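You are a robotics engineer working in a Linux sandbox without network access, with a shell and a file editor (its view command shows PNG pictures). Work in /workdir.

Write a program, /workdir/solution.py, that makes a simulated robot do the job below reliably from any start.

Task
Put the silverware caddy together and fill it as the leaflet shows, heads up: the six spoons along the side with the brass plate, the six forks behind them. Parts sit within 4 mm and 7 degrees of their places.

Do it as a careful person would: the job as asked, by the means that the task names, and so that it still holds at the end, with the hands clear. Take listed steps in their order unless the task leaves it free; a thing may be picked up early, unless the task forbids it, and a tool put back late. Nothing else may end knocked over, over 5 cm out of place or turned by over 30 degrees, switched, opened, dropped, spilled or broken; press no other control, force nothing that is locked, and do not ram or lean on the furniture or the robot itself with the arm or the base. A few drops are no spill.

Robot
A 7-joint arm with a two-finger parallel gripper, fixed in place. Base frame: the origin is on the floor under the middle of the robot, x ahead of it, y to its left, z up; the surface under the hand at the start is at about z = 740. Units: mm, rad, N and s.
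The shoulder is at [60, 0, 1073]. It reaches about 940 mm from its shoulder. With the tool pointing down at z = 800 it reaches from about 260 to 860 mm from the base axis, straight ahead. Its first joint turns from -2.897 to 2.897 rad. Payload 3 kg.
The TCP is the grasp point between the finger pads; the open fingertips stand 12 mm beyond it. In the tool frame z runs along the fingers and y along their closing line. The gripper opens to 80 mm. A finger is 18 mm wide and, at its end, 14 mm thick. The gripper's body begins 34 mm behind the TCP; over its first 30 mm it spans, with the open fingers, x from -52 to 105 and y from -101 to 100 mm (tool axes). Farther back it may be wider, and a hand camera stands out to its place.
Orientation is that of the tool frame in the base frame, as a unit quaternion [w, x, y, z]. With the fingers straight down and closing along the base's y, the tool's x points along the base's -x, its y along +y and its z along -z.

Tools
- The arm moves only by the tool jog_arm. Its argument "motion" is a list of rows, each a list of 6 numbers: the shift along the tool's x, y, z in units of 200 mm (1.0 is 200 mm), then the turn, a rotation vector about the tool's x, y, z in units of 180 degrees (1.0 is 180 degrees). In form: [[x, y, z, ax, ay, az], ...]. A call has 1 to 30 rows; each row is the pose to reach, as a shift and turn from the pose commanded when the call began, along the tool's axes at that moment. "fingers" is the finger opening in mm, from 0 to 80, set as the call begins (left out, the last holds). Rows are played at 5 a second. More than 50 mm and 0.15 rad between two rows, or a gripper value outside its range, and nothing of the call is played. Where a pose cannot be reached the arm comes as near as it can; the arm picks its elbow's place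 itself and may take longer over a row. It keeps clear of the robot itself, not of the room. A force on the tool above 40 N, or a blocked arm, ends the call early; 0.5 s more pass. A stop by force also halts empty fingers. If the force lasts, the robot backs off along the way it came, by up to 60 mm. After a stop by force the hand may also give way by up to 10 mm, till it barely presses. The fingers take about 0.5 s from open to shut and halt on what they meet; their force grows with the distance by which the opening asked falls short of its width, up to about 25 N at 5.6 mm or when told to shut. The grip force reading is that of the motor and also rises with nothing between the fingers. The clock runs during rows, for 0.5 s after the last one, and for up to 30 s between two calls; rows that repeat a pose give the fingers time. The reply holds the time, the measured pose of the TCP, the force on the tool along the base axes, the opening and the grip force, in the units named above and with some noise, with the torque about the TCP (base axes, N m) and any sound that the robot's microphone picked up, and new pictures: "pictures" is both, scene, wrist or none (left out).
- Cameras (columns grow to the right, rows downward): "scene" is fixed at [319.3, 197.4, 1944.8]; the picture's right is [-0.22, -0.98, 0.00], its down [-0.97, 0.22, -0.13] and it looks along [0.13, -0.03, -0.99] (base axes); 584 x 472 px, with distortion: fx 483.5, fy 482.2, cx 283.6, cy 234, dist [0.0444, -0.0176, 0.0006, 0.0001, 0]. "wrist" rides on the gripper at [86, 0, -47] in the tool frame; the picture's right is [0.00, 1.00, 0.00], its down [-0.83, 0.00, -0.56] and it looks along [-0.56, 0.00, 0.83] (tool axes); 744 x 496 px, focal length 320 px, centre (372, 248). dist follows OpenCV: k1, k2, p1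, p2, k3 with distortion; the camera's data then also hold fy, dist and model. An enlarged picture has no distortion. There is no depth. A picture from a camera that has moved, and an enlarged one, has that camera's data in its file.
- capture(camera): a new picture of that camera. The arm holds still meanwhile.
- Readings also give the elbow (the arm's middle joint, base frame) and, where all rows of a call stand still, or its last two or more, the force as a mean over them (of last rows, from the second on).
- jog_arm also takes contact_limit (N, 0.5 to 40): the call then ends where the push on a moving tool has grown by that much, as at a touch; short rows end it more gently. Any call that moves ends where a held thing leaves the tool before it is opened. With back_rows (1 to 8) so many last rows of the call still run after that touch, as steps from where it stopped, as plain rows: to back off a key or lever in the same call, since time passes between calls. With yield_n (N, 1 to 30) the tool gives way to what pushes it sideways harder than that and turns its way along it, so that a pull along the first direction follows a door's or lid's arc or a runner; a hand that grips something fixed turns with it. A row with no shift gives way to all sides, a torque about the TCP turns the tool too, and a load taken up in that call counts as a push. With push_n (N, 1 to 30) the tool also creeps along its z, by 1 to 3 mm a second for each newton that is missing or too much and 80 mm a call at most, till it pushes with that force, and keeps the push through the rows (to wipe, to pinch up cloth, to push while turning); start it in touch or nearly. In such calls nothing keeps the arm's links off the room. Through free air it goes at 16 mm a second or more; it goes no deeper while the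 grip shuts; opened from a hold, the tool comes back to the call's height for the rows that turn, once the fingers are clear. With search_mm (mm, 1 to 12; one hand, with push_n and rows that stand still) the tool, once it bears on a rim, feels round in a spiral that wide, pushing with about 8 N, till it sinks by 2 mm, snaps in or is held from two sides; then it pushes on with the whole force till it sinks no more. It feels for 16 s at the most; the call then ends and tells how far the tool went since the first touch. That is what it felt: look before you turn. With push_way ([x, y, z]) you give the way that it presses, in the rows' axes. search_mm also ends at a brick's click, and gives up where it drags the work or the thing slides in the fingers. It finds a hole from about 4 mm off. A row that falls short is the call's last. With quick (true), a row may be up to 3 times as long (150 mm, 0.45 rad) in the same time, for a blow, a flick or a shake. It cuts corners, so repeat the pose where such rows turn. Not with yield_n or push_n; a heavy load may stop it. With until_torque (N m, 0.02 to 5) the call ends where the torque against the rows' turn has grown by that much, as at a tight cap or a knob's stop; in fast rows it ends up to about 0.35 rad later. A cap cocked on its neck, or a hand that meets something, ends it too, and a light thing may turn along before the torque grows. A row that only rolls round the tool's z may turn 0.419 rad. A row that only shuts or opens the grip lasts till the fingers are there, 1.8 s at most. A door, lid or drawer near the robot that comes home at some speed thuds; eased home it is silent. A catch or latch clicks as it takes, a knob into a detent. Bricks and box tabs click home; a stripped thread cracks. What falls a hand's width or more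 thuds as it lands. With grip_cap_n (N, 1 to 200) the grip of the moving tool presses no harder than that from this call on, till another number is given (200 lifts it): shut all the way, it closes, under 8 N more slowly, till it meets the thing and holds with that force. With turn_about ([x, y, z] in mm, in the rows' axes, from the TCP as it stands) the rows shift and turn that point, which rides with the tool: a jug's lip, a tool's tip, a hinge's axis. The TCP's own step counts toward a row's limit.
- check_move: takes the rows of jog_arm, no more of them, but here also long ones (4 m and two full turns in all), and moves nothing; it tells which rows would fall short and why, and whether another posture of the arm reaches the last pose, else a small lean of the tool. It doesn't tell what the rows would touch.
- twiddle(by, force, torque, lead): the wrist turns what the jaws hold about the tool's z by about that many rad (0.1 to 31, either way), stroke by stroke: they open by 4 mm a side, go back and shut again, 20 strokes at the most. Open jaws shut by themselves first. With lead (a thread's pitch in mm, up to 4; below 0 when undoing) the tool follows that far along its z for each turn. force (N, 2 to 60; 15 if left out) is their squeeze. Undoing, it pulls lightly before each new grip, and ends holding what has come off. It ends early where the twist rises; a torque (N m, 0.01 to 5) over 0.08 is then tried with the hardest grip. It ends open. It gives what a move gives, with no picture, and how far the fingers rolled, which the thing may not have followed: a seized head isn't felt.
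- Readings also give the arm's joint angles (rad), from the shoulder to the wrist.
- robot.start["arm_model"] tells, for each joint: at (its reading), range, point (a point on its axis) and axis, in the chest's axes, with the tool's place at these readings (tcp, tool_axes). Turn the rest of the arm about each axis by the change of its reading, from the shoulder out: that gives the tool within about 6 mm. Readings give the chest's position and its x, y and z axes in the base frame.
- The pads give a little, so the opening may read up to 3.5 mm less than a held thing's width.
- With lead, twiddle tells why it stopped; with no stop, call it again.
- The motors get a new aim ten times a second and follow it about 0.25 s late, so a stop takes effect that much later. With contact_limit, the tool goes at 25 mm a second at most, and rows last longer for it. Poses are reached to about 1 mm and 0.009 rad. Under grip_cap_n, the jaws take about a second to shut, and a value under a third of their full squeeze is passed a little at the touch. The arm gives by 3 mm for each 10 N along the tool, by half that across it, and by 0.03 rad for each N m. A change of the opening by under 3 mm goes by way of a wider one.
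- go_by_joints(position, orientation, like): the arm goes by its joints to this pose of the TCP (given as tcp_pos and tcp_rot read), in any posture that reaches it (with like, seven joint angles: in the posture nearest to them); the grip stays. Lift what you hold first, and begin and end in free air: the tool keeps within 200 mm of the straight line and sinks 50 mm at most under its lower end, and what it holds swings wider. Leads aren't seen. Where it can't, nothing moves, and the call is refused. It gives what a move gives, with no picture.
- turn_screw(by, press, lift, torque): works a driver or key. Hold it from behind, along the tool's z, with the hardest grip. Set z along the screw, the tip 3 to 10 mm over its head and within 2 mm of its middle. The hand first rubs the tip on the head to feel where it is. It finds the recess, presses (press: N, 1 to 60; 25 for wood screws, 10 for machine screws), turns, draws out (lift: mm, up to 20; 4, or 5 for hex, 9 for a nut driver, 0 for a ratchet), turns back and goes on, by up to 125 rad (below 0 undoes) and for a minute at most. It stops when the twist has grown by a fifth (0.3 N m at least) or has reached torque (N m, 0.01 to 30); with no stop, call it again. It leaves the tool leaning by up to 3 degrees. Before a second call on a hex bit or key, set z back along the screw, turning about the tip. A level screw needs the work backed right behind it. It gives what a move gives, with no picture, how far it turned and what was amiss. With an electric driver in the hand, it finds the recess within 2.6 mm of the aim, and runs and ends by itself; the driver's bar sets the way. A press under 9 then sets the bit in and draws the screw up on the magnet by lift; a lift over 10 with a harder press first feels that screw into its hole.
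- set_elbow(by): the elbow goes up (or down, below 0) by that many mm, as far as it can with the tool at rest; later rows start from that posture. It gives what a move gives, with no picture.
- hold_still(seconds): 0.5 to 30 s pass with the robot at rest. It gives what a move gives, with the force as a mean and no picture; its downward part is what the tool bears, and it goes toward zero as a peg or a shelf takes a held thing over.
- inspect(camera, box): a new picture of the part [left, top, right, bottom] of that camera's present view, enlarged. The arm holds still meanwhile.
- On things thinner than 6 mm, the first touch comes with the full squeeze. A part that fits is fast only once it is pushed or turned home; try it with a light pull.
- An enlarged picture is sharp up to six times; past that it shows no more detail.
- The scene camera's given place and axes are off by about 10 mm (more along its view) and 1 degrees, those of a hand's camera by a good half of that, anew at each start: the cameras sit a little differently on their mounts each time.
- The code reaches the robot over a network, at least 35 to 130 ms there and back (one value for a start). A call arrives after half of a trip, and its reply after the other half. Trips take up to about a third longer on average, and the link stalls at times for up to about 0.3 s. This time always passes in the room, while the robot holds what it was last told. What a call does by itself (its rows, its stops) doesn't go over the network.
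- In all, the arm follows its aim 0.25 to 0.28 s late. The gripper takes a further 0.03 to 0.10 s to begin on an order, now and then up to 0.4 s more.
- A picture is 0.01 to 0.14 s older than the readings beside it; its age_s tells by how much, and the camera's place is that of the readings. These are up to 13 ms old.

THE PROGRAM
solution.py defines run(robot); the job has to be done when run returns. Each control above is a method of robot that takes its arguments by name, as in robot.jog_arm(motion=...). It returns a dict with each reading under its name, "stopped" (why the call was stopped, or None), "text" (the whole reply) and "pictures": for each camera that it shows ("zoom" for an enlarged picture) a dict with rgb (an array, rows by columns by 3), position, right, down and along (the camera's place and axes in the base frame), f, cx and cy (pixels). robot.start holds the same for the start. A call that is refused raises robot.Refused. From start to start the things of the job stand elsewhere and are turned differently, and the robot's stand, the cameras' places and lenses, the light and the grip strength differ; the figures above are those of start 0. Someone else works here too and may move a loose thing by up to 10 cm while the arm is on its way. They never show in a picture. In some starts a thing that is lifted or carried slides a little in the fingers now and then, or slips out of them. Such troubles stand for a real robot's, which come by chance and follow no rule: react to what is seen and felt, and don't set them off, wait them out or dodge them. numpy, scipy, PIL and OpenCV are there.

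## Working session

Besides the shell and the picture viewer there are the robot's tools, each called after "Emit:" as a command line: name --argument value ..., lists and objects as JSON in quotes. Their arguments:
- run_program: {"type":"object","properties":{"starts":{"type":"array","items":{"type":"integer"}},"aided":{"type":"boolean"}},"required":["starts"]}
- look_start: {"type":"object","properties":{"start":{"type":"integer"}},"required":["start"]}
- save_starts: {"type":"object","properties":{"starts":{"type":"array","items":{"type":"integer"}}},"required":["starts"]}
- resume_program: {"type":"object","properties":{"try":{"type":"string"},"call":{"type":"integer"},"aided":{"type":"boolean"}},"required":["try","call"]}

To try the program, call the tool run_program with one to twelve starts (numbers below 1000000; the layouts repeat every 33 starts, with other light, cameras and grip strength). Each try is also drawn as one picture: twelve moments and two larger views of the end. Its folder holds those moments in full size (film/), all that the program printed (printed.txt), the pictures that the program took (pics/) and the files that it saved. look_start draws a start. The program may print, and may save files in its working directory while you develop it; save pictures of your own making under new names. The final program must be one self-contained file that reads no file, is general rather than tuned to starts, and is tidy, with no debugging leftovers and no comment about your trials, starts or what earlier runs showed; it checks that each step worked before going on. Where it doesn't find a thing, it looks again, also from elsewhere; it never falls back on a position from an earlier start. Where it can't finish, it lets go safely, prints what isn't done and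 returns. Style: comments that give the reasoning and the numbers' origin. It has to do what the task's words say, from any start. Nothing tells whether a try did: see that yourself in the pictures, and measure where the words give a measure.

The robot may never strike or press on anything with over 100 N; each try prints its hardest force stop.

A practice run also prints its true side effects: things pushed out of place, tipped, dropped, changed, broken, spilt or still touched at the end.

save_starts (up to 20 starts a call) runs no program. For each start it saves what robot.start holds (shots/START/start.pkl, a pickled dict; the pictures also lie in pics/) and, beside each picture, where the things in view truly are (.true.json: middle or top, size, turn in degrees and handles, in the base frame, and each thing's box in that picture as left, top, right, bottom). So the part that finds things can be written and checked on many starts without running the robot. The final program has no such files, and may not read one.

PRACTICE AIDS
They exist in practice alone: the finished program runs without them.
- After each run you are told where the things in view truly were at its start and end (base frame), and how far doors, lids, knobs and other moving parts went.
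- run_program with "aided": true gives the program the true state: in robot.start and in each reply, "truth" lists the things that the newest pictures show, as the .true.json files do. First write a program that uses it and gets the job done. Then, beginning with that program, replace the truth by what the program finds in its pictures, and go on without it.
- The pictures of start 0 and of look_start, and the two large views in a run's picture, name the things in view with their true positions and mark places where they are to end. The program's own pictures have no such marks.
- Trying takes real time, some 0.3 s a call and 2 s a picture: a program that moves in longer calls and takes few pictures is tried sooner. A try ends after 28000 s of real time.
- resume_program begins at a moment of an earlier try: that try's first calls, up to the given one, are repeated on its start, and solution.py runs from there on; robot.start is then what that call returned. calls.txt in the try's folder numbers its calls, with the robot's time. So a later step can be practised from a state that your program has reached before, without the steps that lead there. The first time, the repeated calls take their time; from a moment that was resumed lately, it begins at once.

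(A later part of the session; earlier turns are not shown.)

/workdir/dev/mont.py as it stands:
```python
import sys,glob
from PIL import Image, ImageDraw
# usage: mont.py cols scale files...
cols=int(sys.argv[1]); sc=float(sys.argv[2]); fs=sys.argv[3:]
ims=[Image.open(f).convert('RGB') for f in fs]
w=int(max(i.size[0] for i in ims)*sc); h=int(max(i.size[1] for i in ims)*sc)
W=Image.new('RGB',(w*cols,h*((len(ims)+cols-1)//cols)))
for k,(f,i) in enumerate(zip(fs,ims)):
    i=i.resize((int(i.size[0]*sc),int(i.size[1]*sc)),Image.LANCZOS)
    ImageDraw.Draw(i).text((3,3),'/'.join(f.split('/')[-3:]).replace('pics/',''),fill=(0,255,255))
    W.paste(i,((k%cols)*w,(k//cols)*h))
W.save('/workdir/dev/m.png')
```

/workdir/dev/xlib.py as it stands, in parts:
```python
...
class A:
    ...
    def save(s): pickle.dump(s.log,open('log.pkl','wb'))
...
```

Emit:
run_program --starts '[0,6,7,9,11,41]' --aided true

```text
start 0: the program ran to its end; ended at 27 s after 9 calls; force stops 0; side effects: none; picture: runs/007_start0/film.png
truly, at the start (base frame, mm): slate caddy base middle [610.0, 129.0, 753.0], turned -89.0 degrees; pine tree end middle [462.0, 239.0, 813.0], turned -109.0 degrees; pine tree end middle [461.0, 51.0, 813.0], turned -100.0 degrees; caddy rail middle [597.0, 332.0, 746.0], turned 0.0 degrees; caddy rail middle [576.0, -80.0, 746.0], turned 2.0 degrees; bistro fork middle [540.0, 383.0, 747.0], turned -91.0 degrees; bistro fork middle [541.0, 435.0, 747.0], turned -89.0 degrees; bistro fork middle [547.0, 478.0, 747.0], turned -90.0 degrees; bistro fork middle [535.0, 520.0, 747.0], turned -92.0 degrees; bistro fork middle [526.0, 569.0, 747.0], turned -89.0 degrees; bistro fork middle [662.0, 651.0, 747.0], turned -84.0 degrees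; bistro spoon middle [532.0, -151.0, 747.0], turned -92.0 degrees; bistro spoon middle [538.0, -193.0, 747.0], turned -89.0 degrees; bistro spoon middle [544.0, -242.0, 747.0], turned -90.0 degrees; bistro spoon middle [526.0, -291.0, 747.0], turned -90.0 degrees; bistro spoon middle [538.0, -334.0, 747.0], turned -89.0 degrees
truly, at the end (base frame, mm): slate caddy base middle [610.0, 129.0, 753.0], turned -89.0 degrees; pine tree end middle [462.0, 239.0, 813.0], turned -109.0 degrees; pine tree end middle [461.0, 51.0, 813.0], turned -100.0 degrees; caddy rail middle [597.0, 332.0, 746.0], turned 0.0 degrees; caddy rail middle [576.0, -80.0, 746.0], turned 2.0 degrees; bistro fork middle [540.0, 383.0, 747.0], turned -91.0 degrees; bistro fork middle [541.0, 435.0, 747.0], turned -89.0 degrees; bistro fork middle [547.0, 478.0, 747.0], turned -90.0 degrees; bistro fork middle [535.0, 520.0, 747.0], turned -92.0 degrees; bistro fork middle [526.0, 569.0, 747.0], turned -89.0 degrees; bistro fork middle [662.0, 651.0, 747.0], turned -84.0 degrees; bistro spoon middle [532.0, -151.0, 747.0], turned -92.0 degrees; bistro spoon middle [538.0, -193.0, 747.0], turned -89.0 degrees; bistro spoon middle [544.0, -242.0, 747.0], turned -90.0 degrees; bistro spoon middle [526.0, -291.0, 747.0], turned -90.0 degrees; bistro spoon middle [538.0, -334.0, 747.0], turned -89.0 degrees
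1 go [ 559.1  128.1 1077.4] t 2.4 [557.0, 128.5, 1076.0] [-0.129, -0.011, 0.992, -0.001] F [0.1, 0.42, 0.15] T [0.02, 0.02, 0.02] w 80.3 g 0.0   
2 go [627.9 129.3 961.2] t 4.4 [629.1, 129.0, 960.8] [-0.109, -0.008, 0.994, -0.003] F [0.54, 0.17, -0.44] T [-0.03, -0.02, -0.01] w 80.3 g 0.0   
3 go [606.9 109.1 978. ] t 8.0 [607.0, 108.9, 979.0] [0.005, -0.648, 0.762, 0.0] F [0.12, -0.15, 0.26] T [0.0, -0.01, 0.01] w 80.3 g 0.0   
5 go [574.5 128.4 963.7] t 11.7 [574.4, 128.2, 963.8] [0.087, -0.009, 0.996, 0.0] F [-0.21, -0.3, 0.06] T [0.01, -0.01, 0.04] w 80.3 g 0.1   
6 go [606.2 148.7 978. ] t 15.3 [606.7, 148.7, 977.4] [-0.001, 0.635, 0.772, -0.001] F [0.23, 0.01, -0.14] T [0.0, 0.01, -0.01] w 80.3 g 0.1   
7 go [433.7 125.9 968. ] t 18.9 [434.2, 126.9, 967.9] [0.001, -0.008, 1.0, 0.001] F [-0.01, -0.44, 0.03] T [0.0, 0.05, -0.04] w 80.3 g 0.0   
8 go [ 525.7  457.6 1003.8] t 21.9 [525.7, 458.1, 1001.9] [-0.089, -0.009, 0.996, -0.002] F [-0.06, 0.32, 0.26] T [0.0, 0.01, 0.0] w 80.3 g 0.0   
9 go [ 537.3 -202.3 1003.8] t 26.5 [537.3, -202.3, 1007.0] [-0.085, -0.011, 0.996, -0.001] F [-0.1, -0.54, 0.14] T [0.01, -0.03, 0.01] w 80.3 g 0.0

start 6: the program ran to its end; ended at 28 s after 9 calls; force stops 0; side effects: none; picture: runs/007_start6/film.png
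truly, at the start (base frame, mm): slate caddy base middle [416.0, 521.0, 753.0], turned -16.0 degrees; pine tree end middle [248.0, 413.0, 813.0], turned -19.0 degrees; pine tree end middle [346.0, 324.0, 813.0], turned -36.0 degrees; caddy rail middle [223.0, 622.0, 746.0], turned 45.0 degrees; caddy rail middle [521.0, 316.0, 746.0], turned 44.0 degrees; bistro fork middle [162.0, 624.0, 747.0], turned -45.0 degrees; bistro fork middle [124.0, 659.0, 747.0], turned -41.0 degrees; bistro fork middle [72.0, 678.0, 747.0], turned -45.0 degrees; bistro fork middle [46.0, 711.0, 747.0], turned -47.0 degrees; bistro fork middle [14.0, 751.0, 747.0], turned -43.0 degrees; bistro fork middle [18.0, 836.0, 747.0], turned -54.0 degrees; bistro spoon middle [518.0, 235.0, 747.0], turned -47.0 degrees; bistro spoon middle [552.0, 209.0, 747.0], turned -43.0 degrees; bistro spoon middle [591.0, 178.0, 747.0], turned -45.0 degrees; bistro spoon middle [618.0, 135.0, 747.0], turned -47.0 degrees; bistro spoon middle [652.0, 109.0, 747.0], turned -43.0 degrees
truly, at the end (base frame, mm): slate caddy base middle [416.0, 521.0, 753.0], turned -16.0 degrees; pine tree end middle [248.0, 413.0, 813.0], turned -19.0 degrees; pine tree end middle [346.0, 324.0, 813.0], turned -36.0 degrees; caddy rail middle [223.0, 622.0, 746.0], turned 45.0 degrees; caddy rail middle [521.0, 316.0, 746.0], turned 44.0 degrees; bistro fork middle [162.0, 624.0, 747.0], turned -45.0 degrees; bistro fork middle [124.0, 659.0, 747.0], turned -41.0 degrees; bistro fork middle [72.0, 678.0, 747.0], turned -45.0 degrees; bistro fork middle [46.0, 711.0, 747.0], turned -47.0 degrees; bistro fork middle [14.0, 751.0, 747.0], turned -43.0 degrees; bistro fork middle [18.0, 836.0, 747.0], turned -54.0 degrees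; bistro spoon middle [518.0, 235.0, 747.0], turned -47.0 degrees; bistro spoon middle [552.0, 209.0, 747.0], turned -43.0 degrees; bistro spoon middle [591.0, 178.0, 747.0], turned -45.0 degrees; bistro spoon middle [618.0, 135.0, 747.0], turned -47.0 degrees; bistro spoon middle [652.0, 109.0, 747.0], turned -43.0 degrees
1 go [ 402.   472.1 1077.4] t 3.4 [402.2, 472.1, 1076.9] [-0.105, -0.596, 0.792, -0.08] F [-0.01, 0.2, 0.0] T [-0.01, 0.02, 0.02] w 79.9 g 0.1   
2 go [420.9 538.2 961.2] t 5.4 [421.1, 538.2, 961.0] [-0.082, -0.597, 0.795, -0.063] F [0.11, 0.3, -0.01] T [0.01, 0.03, -0.01] w 79.9 g 0.0   
3 go [434.1 512.2 978. ] t 9.0 [433.8, 512.8, 978.9] [-0.002, 0.974, -0.225, -0.002] F [-0.16, 0.09, 0.21] T [0.0, -0.04, -0.01] w 79.9 g 0.1   
5 go [406.2 486.9 963.7] t 12.8 [406.7, 486.4, 964.1] [0.068, -0.602, 0.794, 0.05] F [0.02, 0.02, -0.4] T [-0.01, 0.01, -0.02] w 79.9 g 0.1   
6 go [396.  523.1 978. ] t 16.4 [395.8, 523.9, 977.5] [0.001, 0.055, 0.998, 0.001] F [-0.25, 0.12, 0.15] T [0.01, 0.01, 0.0] w 79.9 g 0.0   
7 go [367.4 351.5 968. ] t 20.0 [368.3, 350.3, 968.3] [-0.002, -0.604, 0.797, 0.001] F [-0.16, -0.05, 0.06] T [-0.03, -0.01, 0.01] w 79.9 g 0.1   
8 go [  77.1  536.5 1003.8] t 23.0 [77.2, 537.7, 1003.8] [-0.068, -0.598, 0.797, -0.051] F [-0.42, 0.26, 0.0] T [-0.05, 0.03, 0.02] w 79.9 g 0.0   
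9 go [ 711.6  354.6 1003.8] t 27.6 [713.1, 355.5, 1003.9] [-0.072, -0.601, 0.794, -0.054] F [-0.02, -0.14, 0.35] T [0.0, -0.01, -0.01] w 79.9 g 0.1

start 7: the program ran to its end; ended at 27 s after 9 calls; force stops 0; side effects: none; picture: runs/007_start7/film.png
truly, at the start (base frame, mm): slate caddy base middle [533.0, 499.0, 753.0], turned -43.0 degrees; pine tree end middle [363.0, 477.0, 813.0], turned -60.0 degrees; pine tree end middle [501.0, 316.0, 813.0], turned -58.0 degrees; caddy rail middle [358.0, 624.0, 746.0], turned 44.0 degrees; caddy rail middle [668.0, 333.0, 746.0], turned 44.0 degrees; bistro fork middle [282.0, 616.0, 747.0], turned -47.0 degrees; bistro fork middle [251.0, 655.0, 747.0], turned -43.0 degrees; bistro fork middle [226.0, 689.0, 747.0], turned -45.0 degrees; bistro fork middle [187.0, 711.0, 747.0], turned -47.0 degrees; bistro fork middle [156.0, 751.0, 747.0], turned -43.0 degrees; bistro fork middle [114.0, 822.0, 747.0], turned -29.0 degrees; bistro spoon middle [659.0, 235.0, 747.0], turned -47.0 degrees; bistro spoon middle [694.0, 209.0, 747.0], turned -43.0 degrees; bistro spoon middle [733.0, 178.0, 747.0], turned -45.0 degrees; bistro spoon middle [759.0, 135.0, 747.0], turned -47.0 degrees; bistro spoon middle [793.0, 109.0, 747.0], turned -43.0 degrees
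truly, at the end (base frame, mm): slate caddy base middle [533.0, 499.0, 753.0], turned -43.0 degrees; pine tree end middle [363.0, 477.0, 813.0], turned -60.0 degrees; pine tree end middle [501.0, 316.0, 813.0], turned -58.0 degrees; caddy rail middle [358.0, 624.0, 746.0], turned 44.0 degrees; caddy rail middle [668.0, 333.0, 746.0], turned 44.0 degrees; bistro fork middle [282.0, 616.0, 747.0], turned -47.0 degrees; bistro fork middle [251.0, 655.0, 747.0], turned -43.0 degrees; bistro fork middle [226.0, 689.0, 747.0], turned -45.0 degrees; bistro fork middle [187.0, 711.0, 747.0], turned -47.0 degrees; bistro fork middle [156.0, 751.0, 747.0], turned -43.0 degrees; bistro fork middle [114.0, 822.0, 747.0], turned -29.0 degrees; bistro spoon middle [659.0, 235.0, 747.0], turned -47.0 degrees; bistro spoon middle [694.0, 209.0, 747.0], turned -43.0 degrees; bistro spoon middle [733.0, 178.0, 747.0], turned -45.0 degrees; bistro spoon middle [759.0, 135.0, 747.0], turned -47.0 degrees; bistro spoon middle [793.0, 109.0, 747.0], turned -43.0 degrees
1 go [ 498.3  461.8 1077.4] t 3.4 [497.1, 461.0, 1076.2] [-0.119, -0.396, 0.909, -0.051] F [0.09, 0.2, 0.26] T [0.0, 0.0, 0.01] w 80.0 g 0.0   
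2 go [545.2 512.1 961.2] t 5.4 [545.9, 513.0, 961.8] [-0.099, -0.397, 0.912, -0.044] F [0.3, 0.45, -0.52] T [0.01, -0.02, -0.04] w 80.0 g 0.0   
3 go [545.1 482.9 978. ] t 8.9 [545.6, 482.7, 978.6] [-0.003, 0.895, -0.446, 0.002] F [0.16, -0.03, 0.19] T [0.02, 0.02, -0.01] w 80.0 g 0.1   
5 go [508.8 473.  963.7] t 12.6 [509.3, 473.0, 963.5] [0.079, -0.397, 0.914, 0.034] F [-0.21, -0.25, 0.03] T [0.01, 0.0, -0.03] w 80.0 g 0.0   
6 go [516.1 509.9 978. ] t 16.2 [515.5, 510.0, 978.1] [0.0, 0.284, 0.959, 0.002] F [-0.38, 0.15, -0.12] T [0.0, -0.01, -0.03] w 80.0 g 0.0   
7 go [412.7 370.  968. ] t 19.8 [412.3, 370.6, 967.8] [0.0, -0.399, 0.917, 0.001] F [-0.31, -0.19, 0.29] T [0.0, -0.04, 0.0] w 80.0 g 0.0   
8 go [ 238.1  666.6 1003.8] t 22.7 [239.2, 665.8, 1004.1] [-0.079, -0.396, 0.914, -0.034] F [-0.03, 0.6, 0.19] T [0.0, -0.01, 0.03] w 80.0 g 0.1   
9 go [ 720.8  216.5 1003.8] t 27.3 [721.2, 217.4, 1004.9] [-0.082, -0.397, 0.914, -0.037] F [0.27, -0.42, -0.16] T [0.01, 0.0, -0.01] w 80.0 g 0.1

start 9: the program ran to its end; ended at 27 s after 9 calls; force stops 0; side effects: none; picture: runs/007_start9/film.png
truly, at the start (base frame, mm): slate caddy base middle [441.0, 484.0, 753.0], turned -51.0 degrees; pine tree end middle [267.0, 453.0, 813.0], turned -69.0 degrees; pine tree end middle [391.0, 292.0, 813.0], turned -10.0 degrees; caddy rail middle [258.0, 586.0, 746.0], turned 45.0 degrees; caddy rail middle [556.0, 293.0, 746.0], turned 49.0 degrees; bistro fork middle [179.0, 579.0, 747.0], turned -43.0 degrees; bistro fork middle [147.0, 623.0, 747.0], turned -44.0 degrees; bistro fork middle [120.0, 654.0, 747.0], turned -45.0 degrees; bistro fork middle [66.0, 662.0, 747.0], turned -47.0 degrees; bistro fork middle [50.0, 715.0, 747.0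], turned -43.0 degrees; bistro fork middle [65.0, 824.0, 747.0], turned -40.0 degrees; bistro spoon middle [553.0, 199.0, 747.0], turned -47.0 degrees; bistro spoon middle [587.0, 174.0, 747.0], turned -43.0 degrees; bistro spoon middle [627.0, 143.0, 747.0], turned -45.0 degrees; bistro spoon middle [653.0, 100.0, 747.0], turned -47.0 degrees; bistro spoon middle [687.0, 74.0, 747.0], turned -43.0 degrees
truly, at the end (base frame, mm): slate caddy base middle [441.0, 484.0, 753.0], turned -51.0 degrees; pine tree end middle [267.0, 453.0, 813.0], turned -69.0 degrees; pine tree end middle [391.0, 292.0, 813.0], turned -10.0 degrees; caddy rail middle [258.0, 586.0, 746.0], turned 45.0 degrees; caddy rail middle [556.0, 293.0, 746.0], turned 49.0 degrees; bistro fork middle [179.0, 579.0, 747.0], turned -43.0 degrees; bistro fork middle [147.0, 623.0, 747.0], turned -44.0 degrees; bistro fork middle [120.0, 654.0, 747.0], turned -45.0 degrees; bistro fork middle [66.0, 662.0, 747.0], turned -47.0 degrees; bistro fork middle [50.0, 715.0, 747.0], turned -43.0 degrees; bistro fork middle [65.0, 824.0, 747.0], turned -40.0 degrees; bistro spoon middle [553.0, 199.0, 747.0], turned -47.0 degrees; bistro spoon middle [587.0, 174.0, 747.0], turned -43.0 degrees; bistro spoon middle [627.0, 143.0, 747.0], turned -45.0 degrees; bistro spoon middle [653.0, 100.0, 747.0], turned -47.0 degrees; bistro spoon middle [687.0, 74.0, 747.0], turned -43.0 degrees
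1 go [ 401.4  452.  1077.4] t 2.6 [402.4, 451.2, 1077.4] [-0.125, -0.33, 0.935, -0.043] F [0.07, 0.04, 0.24] T [-0.01, -0.03, -0.02] w 80.1 g 0.1   
2 go [454.9 495.3 961.2] t 4.6 [452.7, 497.0, 961.8] [-0.097, -0.332, 0.938, -0.034] F [0.29, 0.4, -0.44] T [0.01, 0.03, 0.03] w 80.1 g 0.1   
3 go [450.7 466.4 978. ] t 8.2 [453.0, 465.8, 977.6] [0.002, 0.862, -0.507, 0.001] F [-0.27, -0.05, 0.45] T [-0.06, -0.02, 0.0] w 80.1 g 0.1   
5 go [413.4 461.7 963.7] t 11.9 [413.4, 461.7, 964.6] [0.085, -0.334, 0.938, 0.03] F [0.15, 0.05, -0.11] T [0.01, 0.01, 0.02] w 80.1 g 0.0   
6 go [425.8 497.2 978. ] t 15.5 [423.8, 496.1, 976.6] [-0.001, 0.351, 0.936, -0.002] F [-0.18, 0.21, -0.09] T [0.01, -0.02, -0.03] w 80.1 g 0.0   
7 go [303.9 373.  968. ] t 19.1 [306.3, 373.3, 969.0] [0.001, -0.331, 0.944, 0.001] F [-0.02, -0.23, 0.02] T [-0.02, -0.01, 0.01] w 80.1 g 0.1   
8 go [ 172.3  691.1 1003.8] t 22.0 [168.5, 692.4, 1000.6] [-0.082, -0.335, 0.938, -0.03] F [-0.22, 0.44, 0.2] T [0.06, 0.0, 0.01] w 80.1 g 0.1   
9 go [ 587.7  178.1 1003.8] t 26.6 [589.8, 175.0, 1007.6] [-0.083, -0.332, 0.939, -0.028] F [0.65, -0.48, -0.15] T [-0.02, 0.01, -0.03] w 80.1 g 0.1

start 11: the program ran to its end; ended at 27 s after 9 calls; force stops 0; side effects: none; picture: runs/007_start11/film.png
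truly, at the start (base frame, mm): slate caddy base middle [450.0, 409.0, 753.0], turned 150.0 degrees; pine tree end middle [252.0, 344.0, 813.0], turned -59.0 degrees; pine tree end middle [399.0, 244.0, 813.0], turned -38.0 degrees; caddy rail middle [310.0, 567.0, 746.0], turned 45.0 degrees; caddy rail middle [570.0, 224.0, 746.0], turned 43.0 degrees; bistro fork middle [186.0, 520.0, 747.0], turned -47.0 degrees; bistro fork middle [145.0, 549.0, 747.0], turned -43.0 degrees; bistro fork middle [119.0, 583.0, 747.0], turned -45.0 degrees; bistro fork middle [87.0, 611.0, 747.0], turned -44.0 degrees; bistro fork middle [37.0, 631.0, 747.0], turned -43.0 degrees; bistro fork middle [56.0, 752.0, 747.0], turned -42.0 degrees; bistro spoon middle [553.0, 129.0, 747.0], turned -46.0 degrees; bistro spoon middle [587.0, 103.0, 747.0], turned -43.0 degrees; bistro spoon middle [627.0, 72.0, 747.0], turned -45.0 degrees; bistro spoon middle [653.0, 29.0, 747.0], turned -46.0 degrees; bistro spoon middle [687.0, 3.0, 747.0], turned -43.0 degrees
truly, at the end (base frame, mm): slate caddy base middle [450.0, 409.0, 753.0], turned 150.0 degrees; pine tree end middle [252.0, 344.0, 813.0], turned -59.0 degrees; pine tree end middle [399.0, 244.0, 813.0], turned -38.0 degrees; caddy rail middle [310.0, 567.0, 746.0], turned 45.0 degrees; caddy rail middle [570.0, 224.0, 746.0], turned 43.0 degrees; bistro fork middle [186.0, 520.0, 747.0], turned -47.0 degrees; bistro fork middle [145.0, 549.0, 747.0], turned -43.0 degrees; bistro fork middle [119.0, 583.0, 747.0], turned -45.0 degrees; bistro fork middle [87.0, 611.0, 747.0], turned -44.0 degrees; bistro fork middle [37.0, 631.0, 747.0], turned -43.0 degrees; bistro fork middle [56.0, 752.0, 747.0], turned -42.0 degrees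; bistro spoon middle [553.0, 129.0, 747.0], turned -46.0 degrees; bistro spoon middle [587.0, 103.0, 747.0], turned -43.0 degrees; bistro spoon middle [627.0, 72.0, 747.0], turned -45.0 degrees; bistro spoon middle [653.0, 29.0, 747.0], turned -46.0 degrees; bistro spoon middle [687.0, 3.0, 747.0], turned -43.0 degrees
1 go [ 424.5  364.9 1077.4] t 3.0 [424.3, 365.1, 1078.2] [-0.113, -0.496, 0.858, -0.064] F [-0.25, 0.42, 0.0] T [-0.05, -0.01, 0.0] w 79.9 g 0.0   
2 go [459.  424.5 961.2] t 5.0 [457.9, 423.7, 959.7] [-0.091, -0.497, 0.861, -0.053] F [0.43, 0.58, -0.41] T [0.02, 0.03, -0.02] w 79.9 g 0.1   
3 go [465.4 396.1 978. ] t 8.6 [467.0, 395.9, 978.9] [-0.002, 0.94, -0.341, 0.001] F [-0.06, -0.12, -0.05] T [-0.02, 0.0, 0.01] w 79.9 g 0.1   
5 go [432.2 378.2 963.7] t 12.3 [431.1, 378.3, 962.0] [0.075, -0.497, 0.863, 0.042] F [-0.14, -0.12, 0.01] T [0.01, -0.03, -0.01] w 79.9 g 0.0   
6 go [431.1 415.9 978. ] t 15.9 [431.5, 416.2, 979.1] [0.0, 0.175, 0.985, 0.0] F [0.1, -0.13, -0.03] T [-0.01, 0.01, -0.02] w 79.9 g 0.1   
7 go [361.8 256.3 968. ] t 19.5 [362.3, 256.0, 968.2] [-0.001, -0.501, 0.866, 0.002] F [0.1, -0.08, -0.28] T [-0.03, -0.01, -0.01] w 79.9 g 0.0   
8 go [ 125.   506.  1003.8] t 22.5 [125.0, 506.5, 1002.3] [-0.075, -0.497, 0.863, -0.043] F [-0.26, 0.38, -0.17] T [0.01, 0.03, 0.01] w 79.9 g 0.1   
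9 go [ 696.5  176.  1003.8] t 27.1 [697.4, 175.8, 1006.1] [-0.075, -0.498, 0.862, -0.048] F [0.36, -0.23, -0.11] T [0.04, 0.02, -0.02] w 79.9 g 0.1

start 41: the program ran to its end; ended at 28 s after 9 calls; force stops 0; side effects: none; picture: runs/007_start41/film.png
truly, at the start (base frame, mm): slate caddy base middle [538.0, 498.0, 753.0], turned -46.0 degrees; pine tree end middle [363.0, 421.0, 813.0], turned -40.0 degrees; pine tree end middle [514.0, 328.0, 813.0], turned -51.0 degrees; caddy rail middle [361.0, 611.0, 746.0], turned 48.0 degrees; caddy rail middle [664.0, 322.0, 746.0], turned 45.0 degrees; bistro fork middle [275.0, 607.0, 747.0], turned -50.0 degrees; bistro fork middle [251.0, 655.0, 747.0], turned -43.0 degrees; bistro fork middle [225.0, 689.0, 747.0], turned -45.0 degrees; bistro fork middle [187.0, 711.0, 747.0], turned -46.0 degrees; bistro fork middle [177.0, 770.0, 747.0], turned -46.0 degrees; bistro fork middle [91.0, 813.0, 747.0], turned -58.0 degrees; bistro spoon middle [651.0, 238.0, 747.0], turned -46.0 degrees; bistro spoon middle [690.0, 205.0, 747.0], turned -44.0 degrees; bistro spoon middle [733.0, 179.0, 747.0], turned -45.0 degrees; bistro spoon middle [759.0, 135.0, 747.0], turned -46.0 degrees; bistro spoon middle [793.0, 110.0, 747.0], turned -43.0 degrees
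truly, at the end (base frame, mm): slate caddy base middle [538.0, 498.0, 753.0], turned -46.0 degrees; pine tree end middle [363.0, 421.0, 813.0], turned -40.0 degrees; pine tree end middle [514.0, 328.0, 813.0], turned -51.0 degrees; caddy rail middle [361.0, 611.0, 746.0], turned 48.0 degrees; caddy rail middle [664.0, 322.0, 746.0], turned 45.0 degrees; bistro fork middle [275.0, 607.0, 747.0], turned -50.0 degrees; bistro fork middle [251.0, 655.0, 747.0], turned -43.0 degrees; bistro fork middle [225.0, 689.0, 747.0], turned -45.0 degrees; bistro fork middle [187.0, 711.0, 747.0], turned -46.0 degrees; bistro fork middle [177.0, 770.0, 747.0], turned -46.0 degrees; bistro fork middle [91.0, 813.0, 747.0], turned -58.0 degrees; bistro spoon middle [651.0, 238.0, 747.0], turned -46.0 degrees; bistro spoon middle [690.0, 205.0, 747.0], turned -44.0 degrees; bistro spoon middle [733.0, 179.0, 747.0], turned -45.0 degrees; bistro spoon middle [759.0, 135.0, 747.0], turned -46.0 degrees; bistro spoon middle [793.0, 110.0, 747.0], turned -43.0 degrees
1 go [ 501.4  462.6 1077.4] t 3.8 [502.3, 463.1, 1078.0] [-0.123, -0.371, 0.919, -0.049] F [0.59, -0.32, 0.32] T [0.0, 0.01, -0.03] w 79.9 g 0.1   
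2 go [550.9 510.5 961.2] t 5.9 [549.4, 510.6, 959.5] [-0.096, -0.373, 0.922, -0.039] F [0.29, 0.59, -0.34] T [0.0, 0.0, 0.02] w 79.9 g 0.1   
3 go [549.2 481.3 978. ] t 9.5 [549.1, 480.1, 979.1] [-0.002, 0.883, -0.469, 0.001] F [-0.17, 0.09, 0.1] T [-0.02, 0.03, -0.01] w 79.9 g 0.1   
5 go [512.5 473.3 963.7] t 13.2 [513.8, 473.9, 964.8] [0.08, -0.373, 0.924, 0.031] F [0.16, 0.34, -0.09] T [-0.01, -0.02, 0.02] w 79.9 g 0.1   
6 go [521.7 509.8 978. ] t 16.9 [521.3, 510.1, 978.5] [-0.001, 0.309, 0.951, 0.001] F [-0.19, -0.12, 0.06] T [0.03, 0.02, -0.01] w 79.9 g 0.0   
7 go [411.1 375.5 968. ] t 20.5 [410.4, 376.5, 966.9] [0.002, -0.375, 0.927, 0.0] F [-0.42, 0.02, -0.39] T [0.0, -0.03, -0.03] w 79.9 g 0.0   
8 go [ 252.3  680.8 1003.8] t 23.5 [253.1, 680.7, 1001.8] [-0.084, -0.372, 0.924, -0.033] F [-0.59, 0.13, 0.35] T [0.01, 0.03, 0.0] w 79.9 g 0.1   
9 go [ 710.8  206.1 1003.8] t 28.1 [714.3, 205.9, 1006.8] [-0.08, -0.373, 0.924, -0.034] F [0.17, -0.3, 0.1] T [0.01, -0.03, 0.0] w 79.9 g 0.0
```

```bash
cd /workdir; ls -d runs/*; ls -l --time-style=full-iso runs/*/log.pkl | tail -6; python3 dev/mont.py 3 0.8 $(ls runs/*start11/pics/*wrist.png | tail -8) runs/*start11/pics/*zoom.png runs/*start7/pics/*zoom.png runs/*start9/pics/*zoom.png runs/*start6/pics/*zoom.png
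```

```text
runs/002_start1
runs/003_start0
runs/004_start0
runs/005_start0
runs/006_start0
runs/007_start0
runs/007_start11
runs/007_start41
runs/007_start6
runs/007_start7
runs/007_start9
-rw-r--r-- 1 agent agent 12488432 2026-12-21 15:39:47.910510596 +0000 runs/007_start0/log.pkl
-rw-r--r-- 1 agent agent 12488439 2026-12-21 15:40:14.110511499 +0000 runs/007_start11/log.pkl
-rw-r--r-- 1 agent agent 12488439 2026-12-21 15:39:51.982510736 +0000 runs/007_start41/log.pkl
-rw-r--r-- 1 agent agent 12488440 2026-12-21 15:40:15.834511558 +0000 runs/007_start6/log.pkl
-rw-r--r-- 1 agent agent 12488435 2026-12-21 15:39:49.322510644 +0000 runs/007_start7/log.pkl
-rw-r--r-- 1 agent agent 12488441 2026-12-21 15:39:49.418510648 +0000 runs/007_start9/log.pkl
```

View /workdir/dev/m.png

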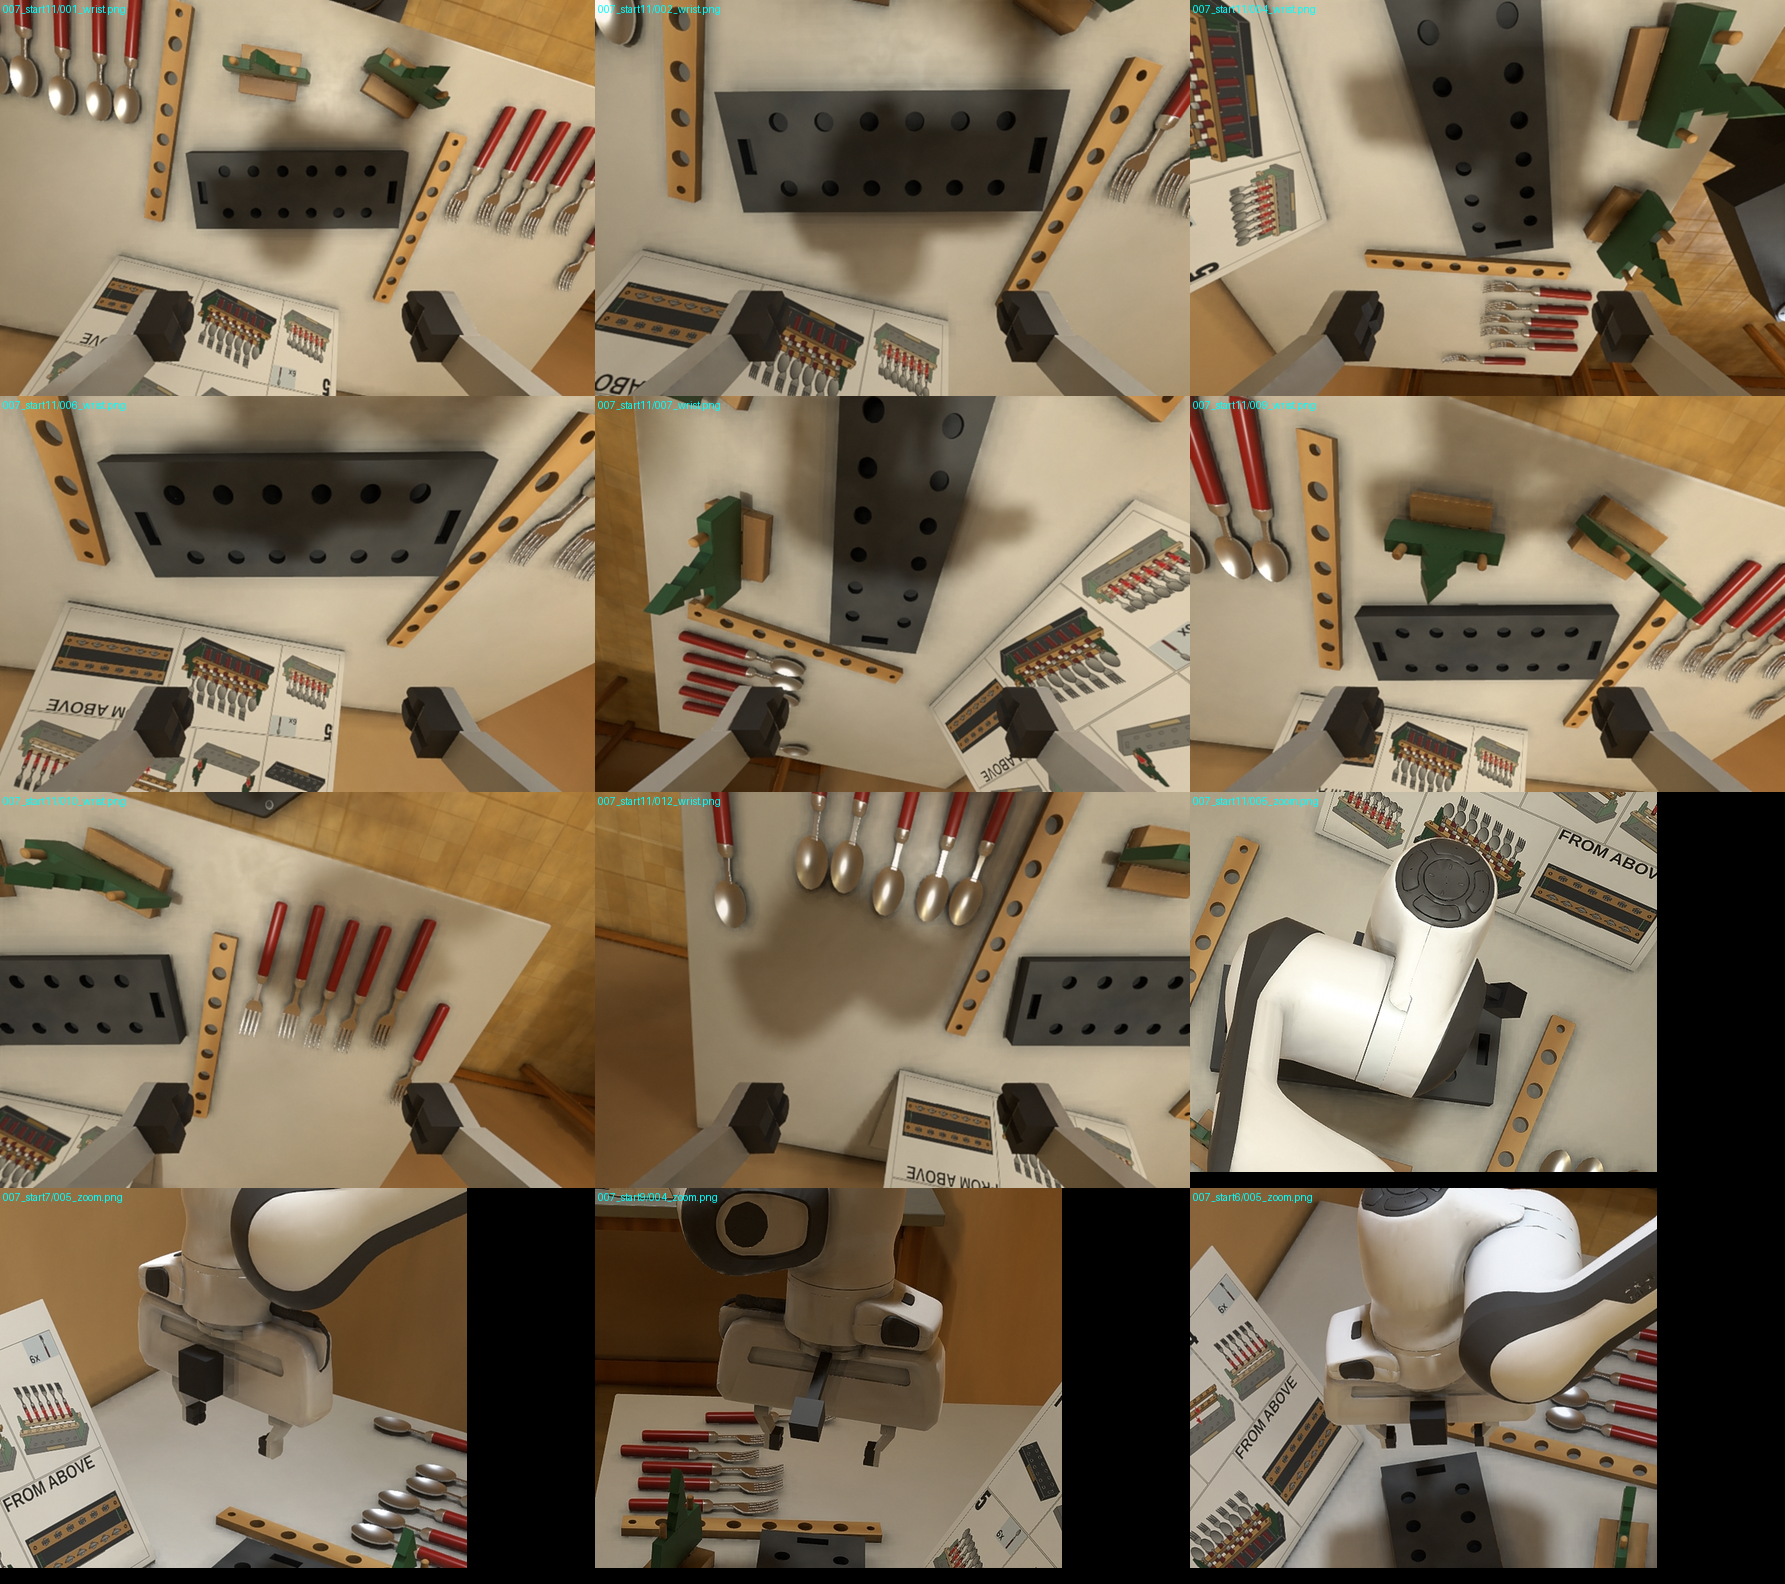

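```bash
mkdir -p /workdir/src && cd /workdir && cat > dev/meas.py <<'E'
import numpy as np, cv2, pickle, sys
from scipy.spatial.transform import Rotation as Rot
from scipy.optimize import least_squares
from scipy.ndimage import map_coordinates
np.set_printoptions(precision=2,suppress=True,linewidth=160)
def rv(v): return Rot.from_rotvec(v).as_matrix()
def rz(a): return rv([0,0,a])
def tool(r):
    w,x,y,z=r['tcp_rot']; return np.array(r['tcp_pos'],float), Rot.from_quat([x,y,z,w]).as_matrix()
NOM_T=np.array([85.8,0,-48.1]); NOM_R=np.array([[0,1,0],[-0.827,0,-0.5622],[-0.5622,0,0.827]]).T
class View:
    def __init__(s,r,cam='wrist',tr=None):
        c=r['pictures'][cam]; s.rgb=c['rgb']; s.f=c['f']; s.c=np.array([c['cx'],c['cy']])
        s.R0=Rot.from_matrix(np.array([c['right'],c['down'],c['along']]).T).as_matrix(); s.t0=np.array(c['position'])
        s.tp,s.tR=tool(tr or r)
        s.set(np.zeros(7)); a=s.rgb.astype(np.float32)+8
        s.ch={'dark':-np.sqrt(a.mean(2)),'red':(a[...,0]-a[...,1])/(a.sum(2)+30)*30,'wood':(a[...,0]-a[...,2])/(a.sum(2)+30)*30,'green':(a[...,1]-a[...,0])/(a.sum(2)+30)*30}
    def set(s,m,mode='cam'):
        R0,t0=(s.R0,s.t0) if mode=='cam' else (s.tR@NOM_R,s.tp+s.tR@NOM_T)
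        s.R=R0@rv(m[3:6]/300); s.t=t0+R0@m[:3]; s.ff=s.f*(1+m[6]/300)
    def proj(s,X):
        q=(X-s.t)@s.R; return q[...,:2]/q[...,2:]*s.ff+s.c+OFF
    def ray(s,uv):
        uv=np.asarray(uv,float); d=np.concatenate([(uv-s.c-OFF)/s.ff,np.ones(uv.shape[:-1]+(1,))],-1); return d@s.R.T
    def onto(s,uv,z):
        d=s.ray(uv); return s.t+d*((z-s.t[2])/d[...,2:])
    def plane(s,o,u,v,ur,vr,res):
        U,V=np.meshgrid(np.arange(*ur,res),np.arange(vr[1],vr[0],-res)); p=s.proj(o+U[...,None]*u+V[...,None]*v).astype(np.float32)
        return cv2.remap(s.rgb,p[...,0],p[...,1],cv2.INTER_CUBIC)
OFF=-0.5
def box(a,b,c): return np.array([[x,y,z] for x in a for y in b for z in c],float)
def outline(v,V,step=6):
    p=v.proj(V); h=cv2.convexHull(p.astype(np.float32),returnPoints=False,clockwise=False)[:,0]; I=[];N=[]
    ctr=p.mean(0)
    for i,j in zip(h,np.roll(h,-1)):
        d=p[j]-p[i]; L=np.hypot(*d); n=np.array([d[1],-d[0]])/L
        if n@(p[i]-ctr)<0: n=-n
        k=min(int(L/step),60)
        for t in (np.arange(k)+.5)/max(k,1): I.append((i,j,t)); N.append(n)
    return np.array(I),np.array(N)
def search(v,ch,p,n,r):
    s=np.arange(-r-1.5,r+1.6,.5); t=np.stack([-n[:,1],n[:,0]],1)
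    prof=sum(map_coordinates(v.ch[ch],(p[:,None]+n[:,None]*s[None,:,None]+t[:,None]*k)[...,::-1].transpose(2,0,1),order=1,mode='nearest') for k in(-1,0,1))/3
    g=prof[:,:-4]+prof[:,1:-3]-prof[:,3:-1]-prof[:,4:]; ss=s[2:-2]
    k=np.clip(g.argmax(1),1,len(ss)-2); i=np.arange(len(p)); a,b,c=g[i,k-1],g[i,k],g[i,k+1]
    d=ss[k]+.25*np.clip((a-c)/np.minimum(a-2*b+c,-1e-6),-2,2)
    ok=(p[:,0]>r)&(p[:,0]<v.rgb.shape[1]-r)&(p[:,1]>r)&(p[:,1]<v.rgb.shape[0]-r)&(b>=a)&(b>=c)
    return p+n*d[:,None],b*ok
def things(r,name):
    t=r['truth']; t=t['things'] if isinstance(t,dict) else t
    return [x for x in t if name in x['name']]
def calib(views,B,mode='cam',free_dims=False,fixf=True,verbose=True):
    x=np.r_[np.zeros(7),B,45,34,9.5,145,6.5,20.5,0.,0.]
    x0=x.copy()
    ang=np.arange(16)*np.pi/8
    def world(x,L): return L@rz(x[10]/150).T+x[7:10]
    def geo(x):
        pitch,row,rad,sx,sw,sl,b1,b2=x[11:]
        V=box([-165-b1,165+b1],[-62-b1,62+b1],[-26,0]); H=[];Hn=[]
        for i in range(6):
            for sg in(-1,1):
                d=np.stack([np.cos(ang),np.sin(ang),0*ang],1); H.append(d*rad+[(i-2.5)*pitch,sg*row,0]); Hn.append(np.stack([-d[:,1],d[:,0],0*ang],1))
        for sg in(-1,1):
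            for e in(-1,1):
                H.append(np.array([[sg*sx+e*sw,y,0] for y in np.linspace(-16,16,8)])); Hn.append(np.tile([0,e,0],(8,1)))
                H.append(np.array([[sg*sx+y,e*sl,0] for y in (-3,0,3)])); Hn.append(np.tile([-e,0,0],(3,1)))
        return world(x,V),world(x,np.vstack(H)),np.vstack(Hn)@rz(x[10]/150).T
    for r in (14,10,6,3,2,2):
        obs=[]; V,H,T=geo(x)
        for v in views:
            v.set(x[:7],mode); I,N=outline(v,V); i,j,t=I[:,0].astype(int),I[:,1].astype(int),I[:,2:]
            q,w=search(v,'dark',v.proj(V[i]*(1-t)+V[j]*t),N,r); k=w>2
            p=v.proj(H); d=v.proj(H+T)-p; n=np.stack([-d[:,1],d[:,0]],1)/np.linalg.norm(d,axis=1)[:,None]
            q2,w2=search(v,'dark',p,n,min(r,3)); k2=(w2>0.8)&(r<=6)
            obs.append((i[k],j[k],t[k],N[k],q[k],k2,n[k2],q2[k2]))
        def res(x,split=False):
            V,H,T=geo(x); o=[]
            for v,(i,j,t,N,q,k2,n,q2) in zip(views,obs):
                v.set(x[:7],mode); o+=[((v.proj(V[i]*(1-t)+V[j]*t)-q)*N).sum(1),((v.proj(H[k2])-q2)*n).sum(1)]
            if split: return o
            pri=np.r_[np.full(6,.02),100 if fixf else .01,0,0,0,0,np.full(7,0.01 if free_dims and r<=6 else 100),1]
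            return np.concatenate(o+[(x-x0)*pri])
        x=least_squares(res,x,loss='cauchy',f_scale=max(r/5,.4),max_nfev=15).x
    o=res(x,True)
    if verbose: print(mode,'mount',x[:7],'base',x[7:10],np.degrees(x[10]/150).round(2),'dims',x[11:18],'\n    med',np.array([np.median(abs(e)) if len(e) else -1 for e in o]),sum(map(len,o)))
    return x
def load(run):
    L=pickle.load(open(f'/workdir/runs/{run}/log.pkl','rb')); vs=[View(r) for r in L[1:] if 'tcp_pos' in r and 'wrist' in r.get('pictures',{})]
    b=things(L[0],'base')[0]; return L,vs,np.r_[b['centre'][:2],766,np.radians(b['yaw'])*150]
if __name__=='__main__':
    for s in (0,6,7,9,11,41):
        L,vs,B=load(f'007_start{s}'); print(s,B[:3],np.degrees(B[3]/150))
        for mode in('cam','tcp'): calib(vs[:6],B,mode,True)
        calib(vs[:6],B,'cam',True,False)
E
time python3 dev/meas.py
```

```text
0 [610. 129. 766.] -89.0
cam mount [ -1.74   5.26 -10.     0.42   3.21  -0.92   0.  ] base [610.54 129.04 768.73] -88.97 dims [ 43.99  33.7    8.75 146.43   6.2   18.12  -0.76] 
    med [0.14 0.21 0.11 0.3  0.17 0.5  0.17 0.2  0.09 0.22 0.28 1.19] 1318
tcp mount [ -2.13   5.22 -10.53   0.96   3.8   -0.22  -0.  ] base [610.16 128.68 766.31] -89.05 dims [ 43.95  33.96   8.85 146.82   6.21  18.23  -0.27] 
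    med [0.19 0.13 0.16 0.19 0.1  0.22 0.15 0.16 0.1  0.15 0.48 0.35] 1831
cam mount [ -0.64   2.84 -10.17  -1.71   2.04  -0.93   7.06] base [610.41 132.44 772.01] -89.05 dims [ 44.24  32.64   8.7  145.99   7.    17.5   -2.76] 
    med [0.18 0.66 0.14 0.76 0.18 0.51 0.22 0.93 0.12 0.59 0.2  0.84] 1242
6 [416. 521. 766.] -16.0
cam mount [ 2.8   0.34 -0.01  1.92 -1.28 -1.76 -0.  ] base [415.77 520.52 766.43] -16.3 dims [ 43.92  33.92   8.6  146.92   5.78  17.71  -0.55] 
    med [0.2  0.25 0.12 0.2  0.14 0.18 0.14 0.15 0.2  0.26 0.15 0.32] 2092
tcp mount [ 1.83  0.11  1.63  2.25 -0.53 -1.6  -0.  ] base [416.23 520.46 765.1 ] -16.3 dims [ 43.87  33.88   8.57 146.84   5.67  17.69  -0.67] 
    med [0.17 0.22 0.21 0.26 0.16 0.26 0.19 0.2  0.15 0.24 0.14 0.28] 2088
cam mount [ 2.79  0.64  1.13  2.19 -1.27 -1.78 -1.39] base [415.76 520.52 766.54] -16.3 dims [ 43.93  33.92   8.59 147.01   5.75  17.71  -0.54] 
    med [0.1  0.23 0.11 0.21 0.15 0.18 0.17 0.18 0.19 0.25 0.17 0.3 ] 2088
7 [533. 499. 766.] -43.0
cam mount [ 4.17 -1.83 13.16 -0.66 -1.52  2.26 -0.  ] base [532.34 499.88 766.68] -42.68 dims [ 43.96  34.     9.1  146.91   6.37  18.39  -0.19] 
    med [0.1  0.07 0.08 0.07 0.17 0.16 0.13 0.14 0.09 0.12 0.25 0.16] 2129
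tcp mount [ 3.72 -1.79 13.36 -0.49 -1.22  2.13 -0.  ] base [532.77 499.17 766.4 ] -42.6 dims [ 43.95  33.99   9.09 146.91   6.32  18.34  -0.23] 
    med [0.17 0.15 0.21 0.13 0.16 0.25 0.2  0.18 0.15 0.14 0.23 0.14] 2129
cam mount [ 4.17 -1.74 13.49 -0.58 -1.52  2.27 -0.44] base [532.34 499.88 766.72] -42.68 dims [ 43.96  34.     9.1  146.94   6.37  18.39  -0.18] 
    med [0.08 0.07 0.07 0.07 0.17 0.16 0.13 0.14 0.1  0.13 0.23 0.16] 2131
9 [441. 484. 766.] -51.0
cam mount [ 3.47 -0.39  2.06 -2.76 -3.91  3.47 -0.  ] base [440.73 483.73 766.44] -50.66 dims [ 43.93  33.96   9.   146.82   6.27  18.29  -0.27] 
    med [0.11 0.1  0.1  0.09 0.1  0.12 0.1  0.11 0.11 0.15 0.16 0.19] 2082
tcp mount [ 3.3  -1.02  2.02 -3.38 -3.44  2.83 -0.  ] base [440.6  483.58 765.67] -50.52 dims [ 44.    34.     9.01 147.04   6.26  18.32  -0.12] 
    med [0.15 0.13 0.13 0.08 0.1  0.16 0.12 0.09 0.16 0.11 0.47 0.3 ] 2080
cam mount [ 3.46 -0.2   2.81 -2.6  -3.92  3.48 -0.94] base [440.73 483.72 766.53] -50.66 dims [ 43.93  33.96   9.   146.86   6.27  18.28  -0.27] 
    med [0.09 0.08 0.1  0.09 0.09 0.11 0.11 0.1  0.09 0.15 0.13 0.19] 2083
11 [450. 409. 766.] 150.0
cam mount [ 0.32 -1.35  1.26  1.4  -0.92 -0.38 -0.  ] base [449.64 407.77 765.78] 150.26 dims [ 44.03  34.04   8.85 147.17   6.04  18.08  -0.19] 
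    med [0.12 0.17 0.21 0.17 0.15 0.16 0.19 0.16 0.07 0.12 0.23 0.27] 2148
tcp mount [ 0.4  -1.18  1.79  1.8  -0.92 -0.11  0.  ] base [450.19 408.65 765.37] 150.28 dims [ 44.01  34.03   8.85 147.11   6.04  18.06  -0.22] 
    med [0.17 0.21 0.21 0.18 0.11 0.15 0.18 0.14 0.09 0.12 0.24 0.23] 2152
cam mount [ 0.32 -1.24  1.71  1.49 -0.93 -0.38 -0.57] base [449.65 407.77 765.83] 150.26 dims [ 44.03  34.04   8.85 147.2    6.04  18.08  -0.18] 
    med [0.12 0.16 0.19 0.17 0.15 0.16 0.22 0.17 0.07 0.12 0.19 0.26] 2150
41 [538. 498. 766.] -46.0
cam mount [ 6.32  3.28 -4.81  3.35  0.73 -0.8  -0.  ] base [538.49 497.84 765.55] -45.94 dims [ 43.91  33.94   8.62 146.92   5.76  17.77  -0.53] 
    med [0.21 0.19 0.36 0.33 0.12 0.19 0.15 0.14 0.12 0.23 0.22 0.32] 2029
tcp mount [ 7.17  2.27 -4.04  2.85  0.44 -0.31 -0.  ] base [537.98 497.87 764.61] -46.18 dims [ 43.91  33.94   8.62 146.99   5.72  17.71  -0.55] 
    med [0.25 0.22 0.18 0.22 0.14 0.17 0.15 0.15 0.14 0.19 0.18 0.27] 2021
cam mount [ 6.3   3.56 -3.37  3.62  0.75 -0.76 -1.66] base [538.49 497.83 765.65] -45.94 dims [ 43.92  33.94   8.61 147.1    5.65  17.76  -0.53] 
    med [0.18 0.19 0.27 0.34 0.11 0.2  0.18 0.16 0.11 0.23 0.21 0.32] 2032
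real	0m55.725s
user	1m35.512s
sys	0m0.683s
```

```bash
cd /workdir && cat > dev/m2.py <<'E'
from meas import *
from PIL import Image, ImageDraw
m=np.array([-2.13,5.22,-10.53,0.96,3.8,-0.22,0])
L=pickle.load(open('/workdir/runs/004_start0/log.pkl','rb'))
vs=[View(r) for r in L[1:] if 'tcp_pos' in r and 'wrist' in r.get('pictures',{})]
for v in vs: v.set(m,'tcp')
def grid(img,ur,vr,res,step=10):
    im=Image.fromarray(img); d=ImageDraw.Draw(im,'RGBA')
    for u in np.arange(np.ceil(ur[0]/step)*step,ur[1],step):
        x=(u-ur[0])/res; d.line([x,0,x,im.size[1]],fill=(0,255,255,70)); d.text((x+1,0),str(int(u)),fill=(255,255,0))
    for v in np.arange(np.ceil(vr[0]/step)*step,vr[1],step):
        y=(vr[1]-v)/res; d.line([0,y,im.size[0],y],fill=(0,255,255,70)); d.text((0,y+1),str(int(v)),fill=(255,255,0))
    return im
def rect(v,o,u,w,ur,vr,res,gain=1): return grid(np.clip(v.plane(np.array(o,float),np.array(u,float),np.array(w,float),ur,vr,res)*float(gain),0,255).astype(np.uint8),ur,vr,res)
if __name__=='__main__':
    a=np.radians(-100); u=np.array([np.cos(a),np.sin(a),0]); n=np.array([-np.sin(a),np.cos(a),0])
    W=Image.new('RGB',(1700,1500))
    W.paste(rect(vs[2],np.array([461,51,0])-6*n,u,[0,0,1],(-70,70),(735,890),.2,1.8),(0,0))
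    W.paste(rect(vs[3],np.array([461,51,0])-6*n,u,[0,0,1],(-70,70),(735,890),.2,1.8),(710,0))
    W.paste(rect(vs[6],[544,-242,747.5],[1,0,0],[0,1,0],(-105,105),(-25,25),.15,1.3),(0,780))
    W.paste(rect(vs[7],[532,-151,0],[np.cos(-.035),np.sin(-.035),0],[0,0,1],(-105,105),(725,770),.15,1.3),(0,1130))
    W.save('m.png')
E
cd dev && python3 m2.py
```

```text
Traceback (most recent call last):
  File "/workdir/dev/m2.py", line 21, in <module>
    W.paste(rect(vs[7],[532,-151,0],[np.cos(-.035),np.sin(-.035),0],[0,0,1],(-105,105),(725,770),.15,1.3),(0,1130))
                 ~~^^^
IndexError: list index out of range
```

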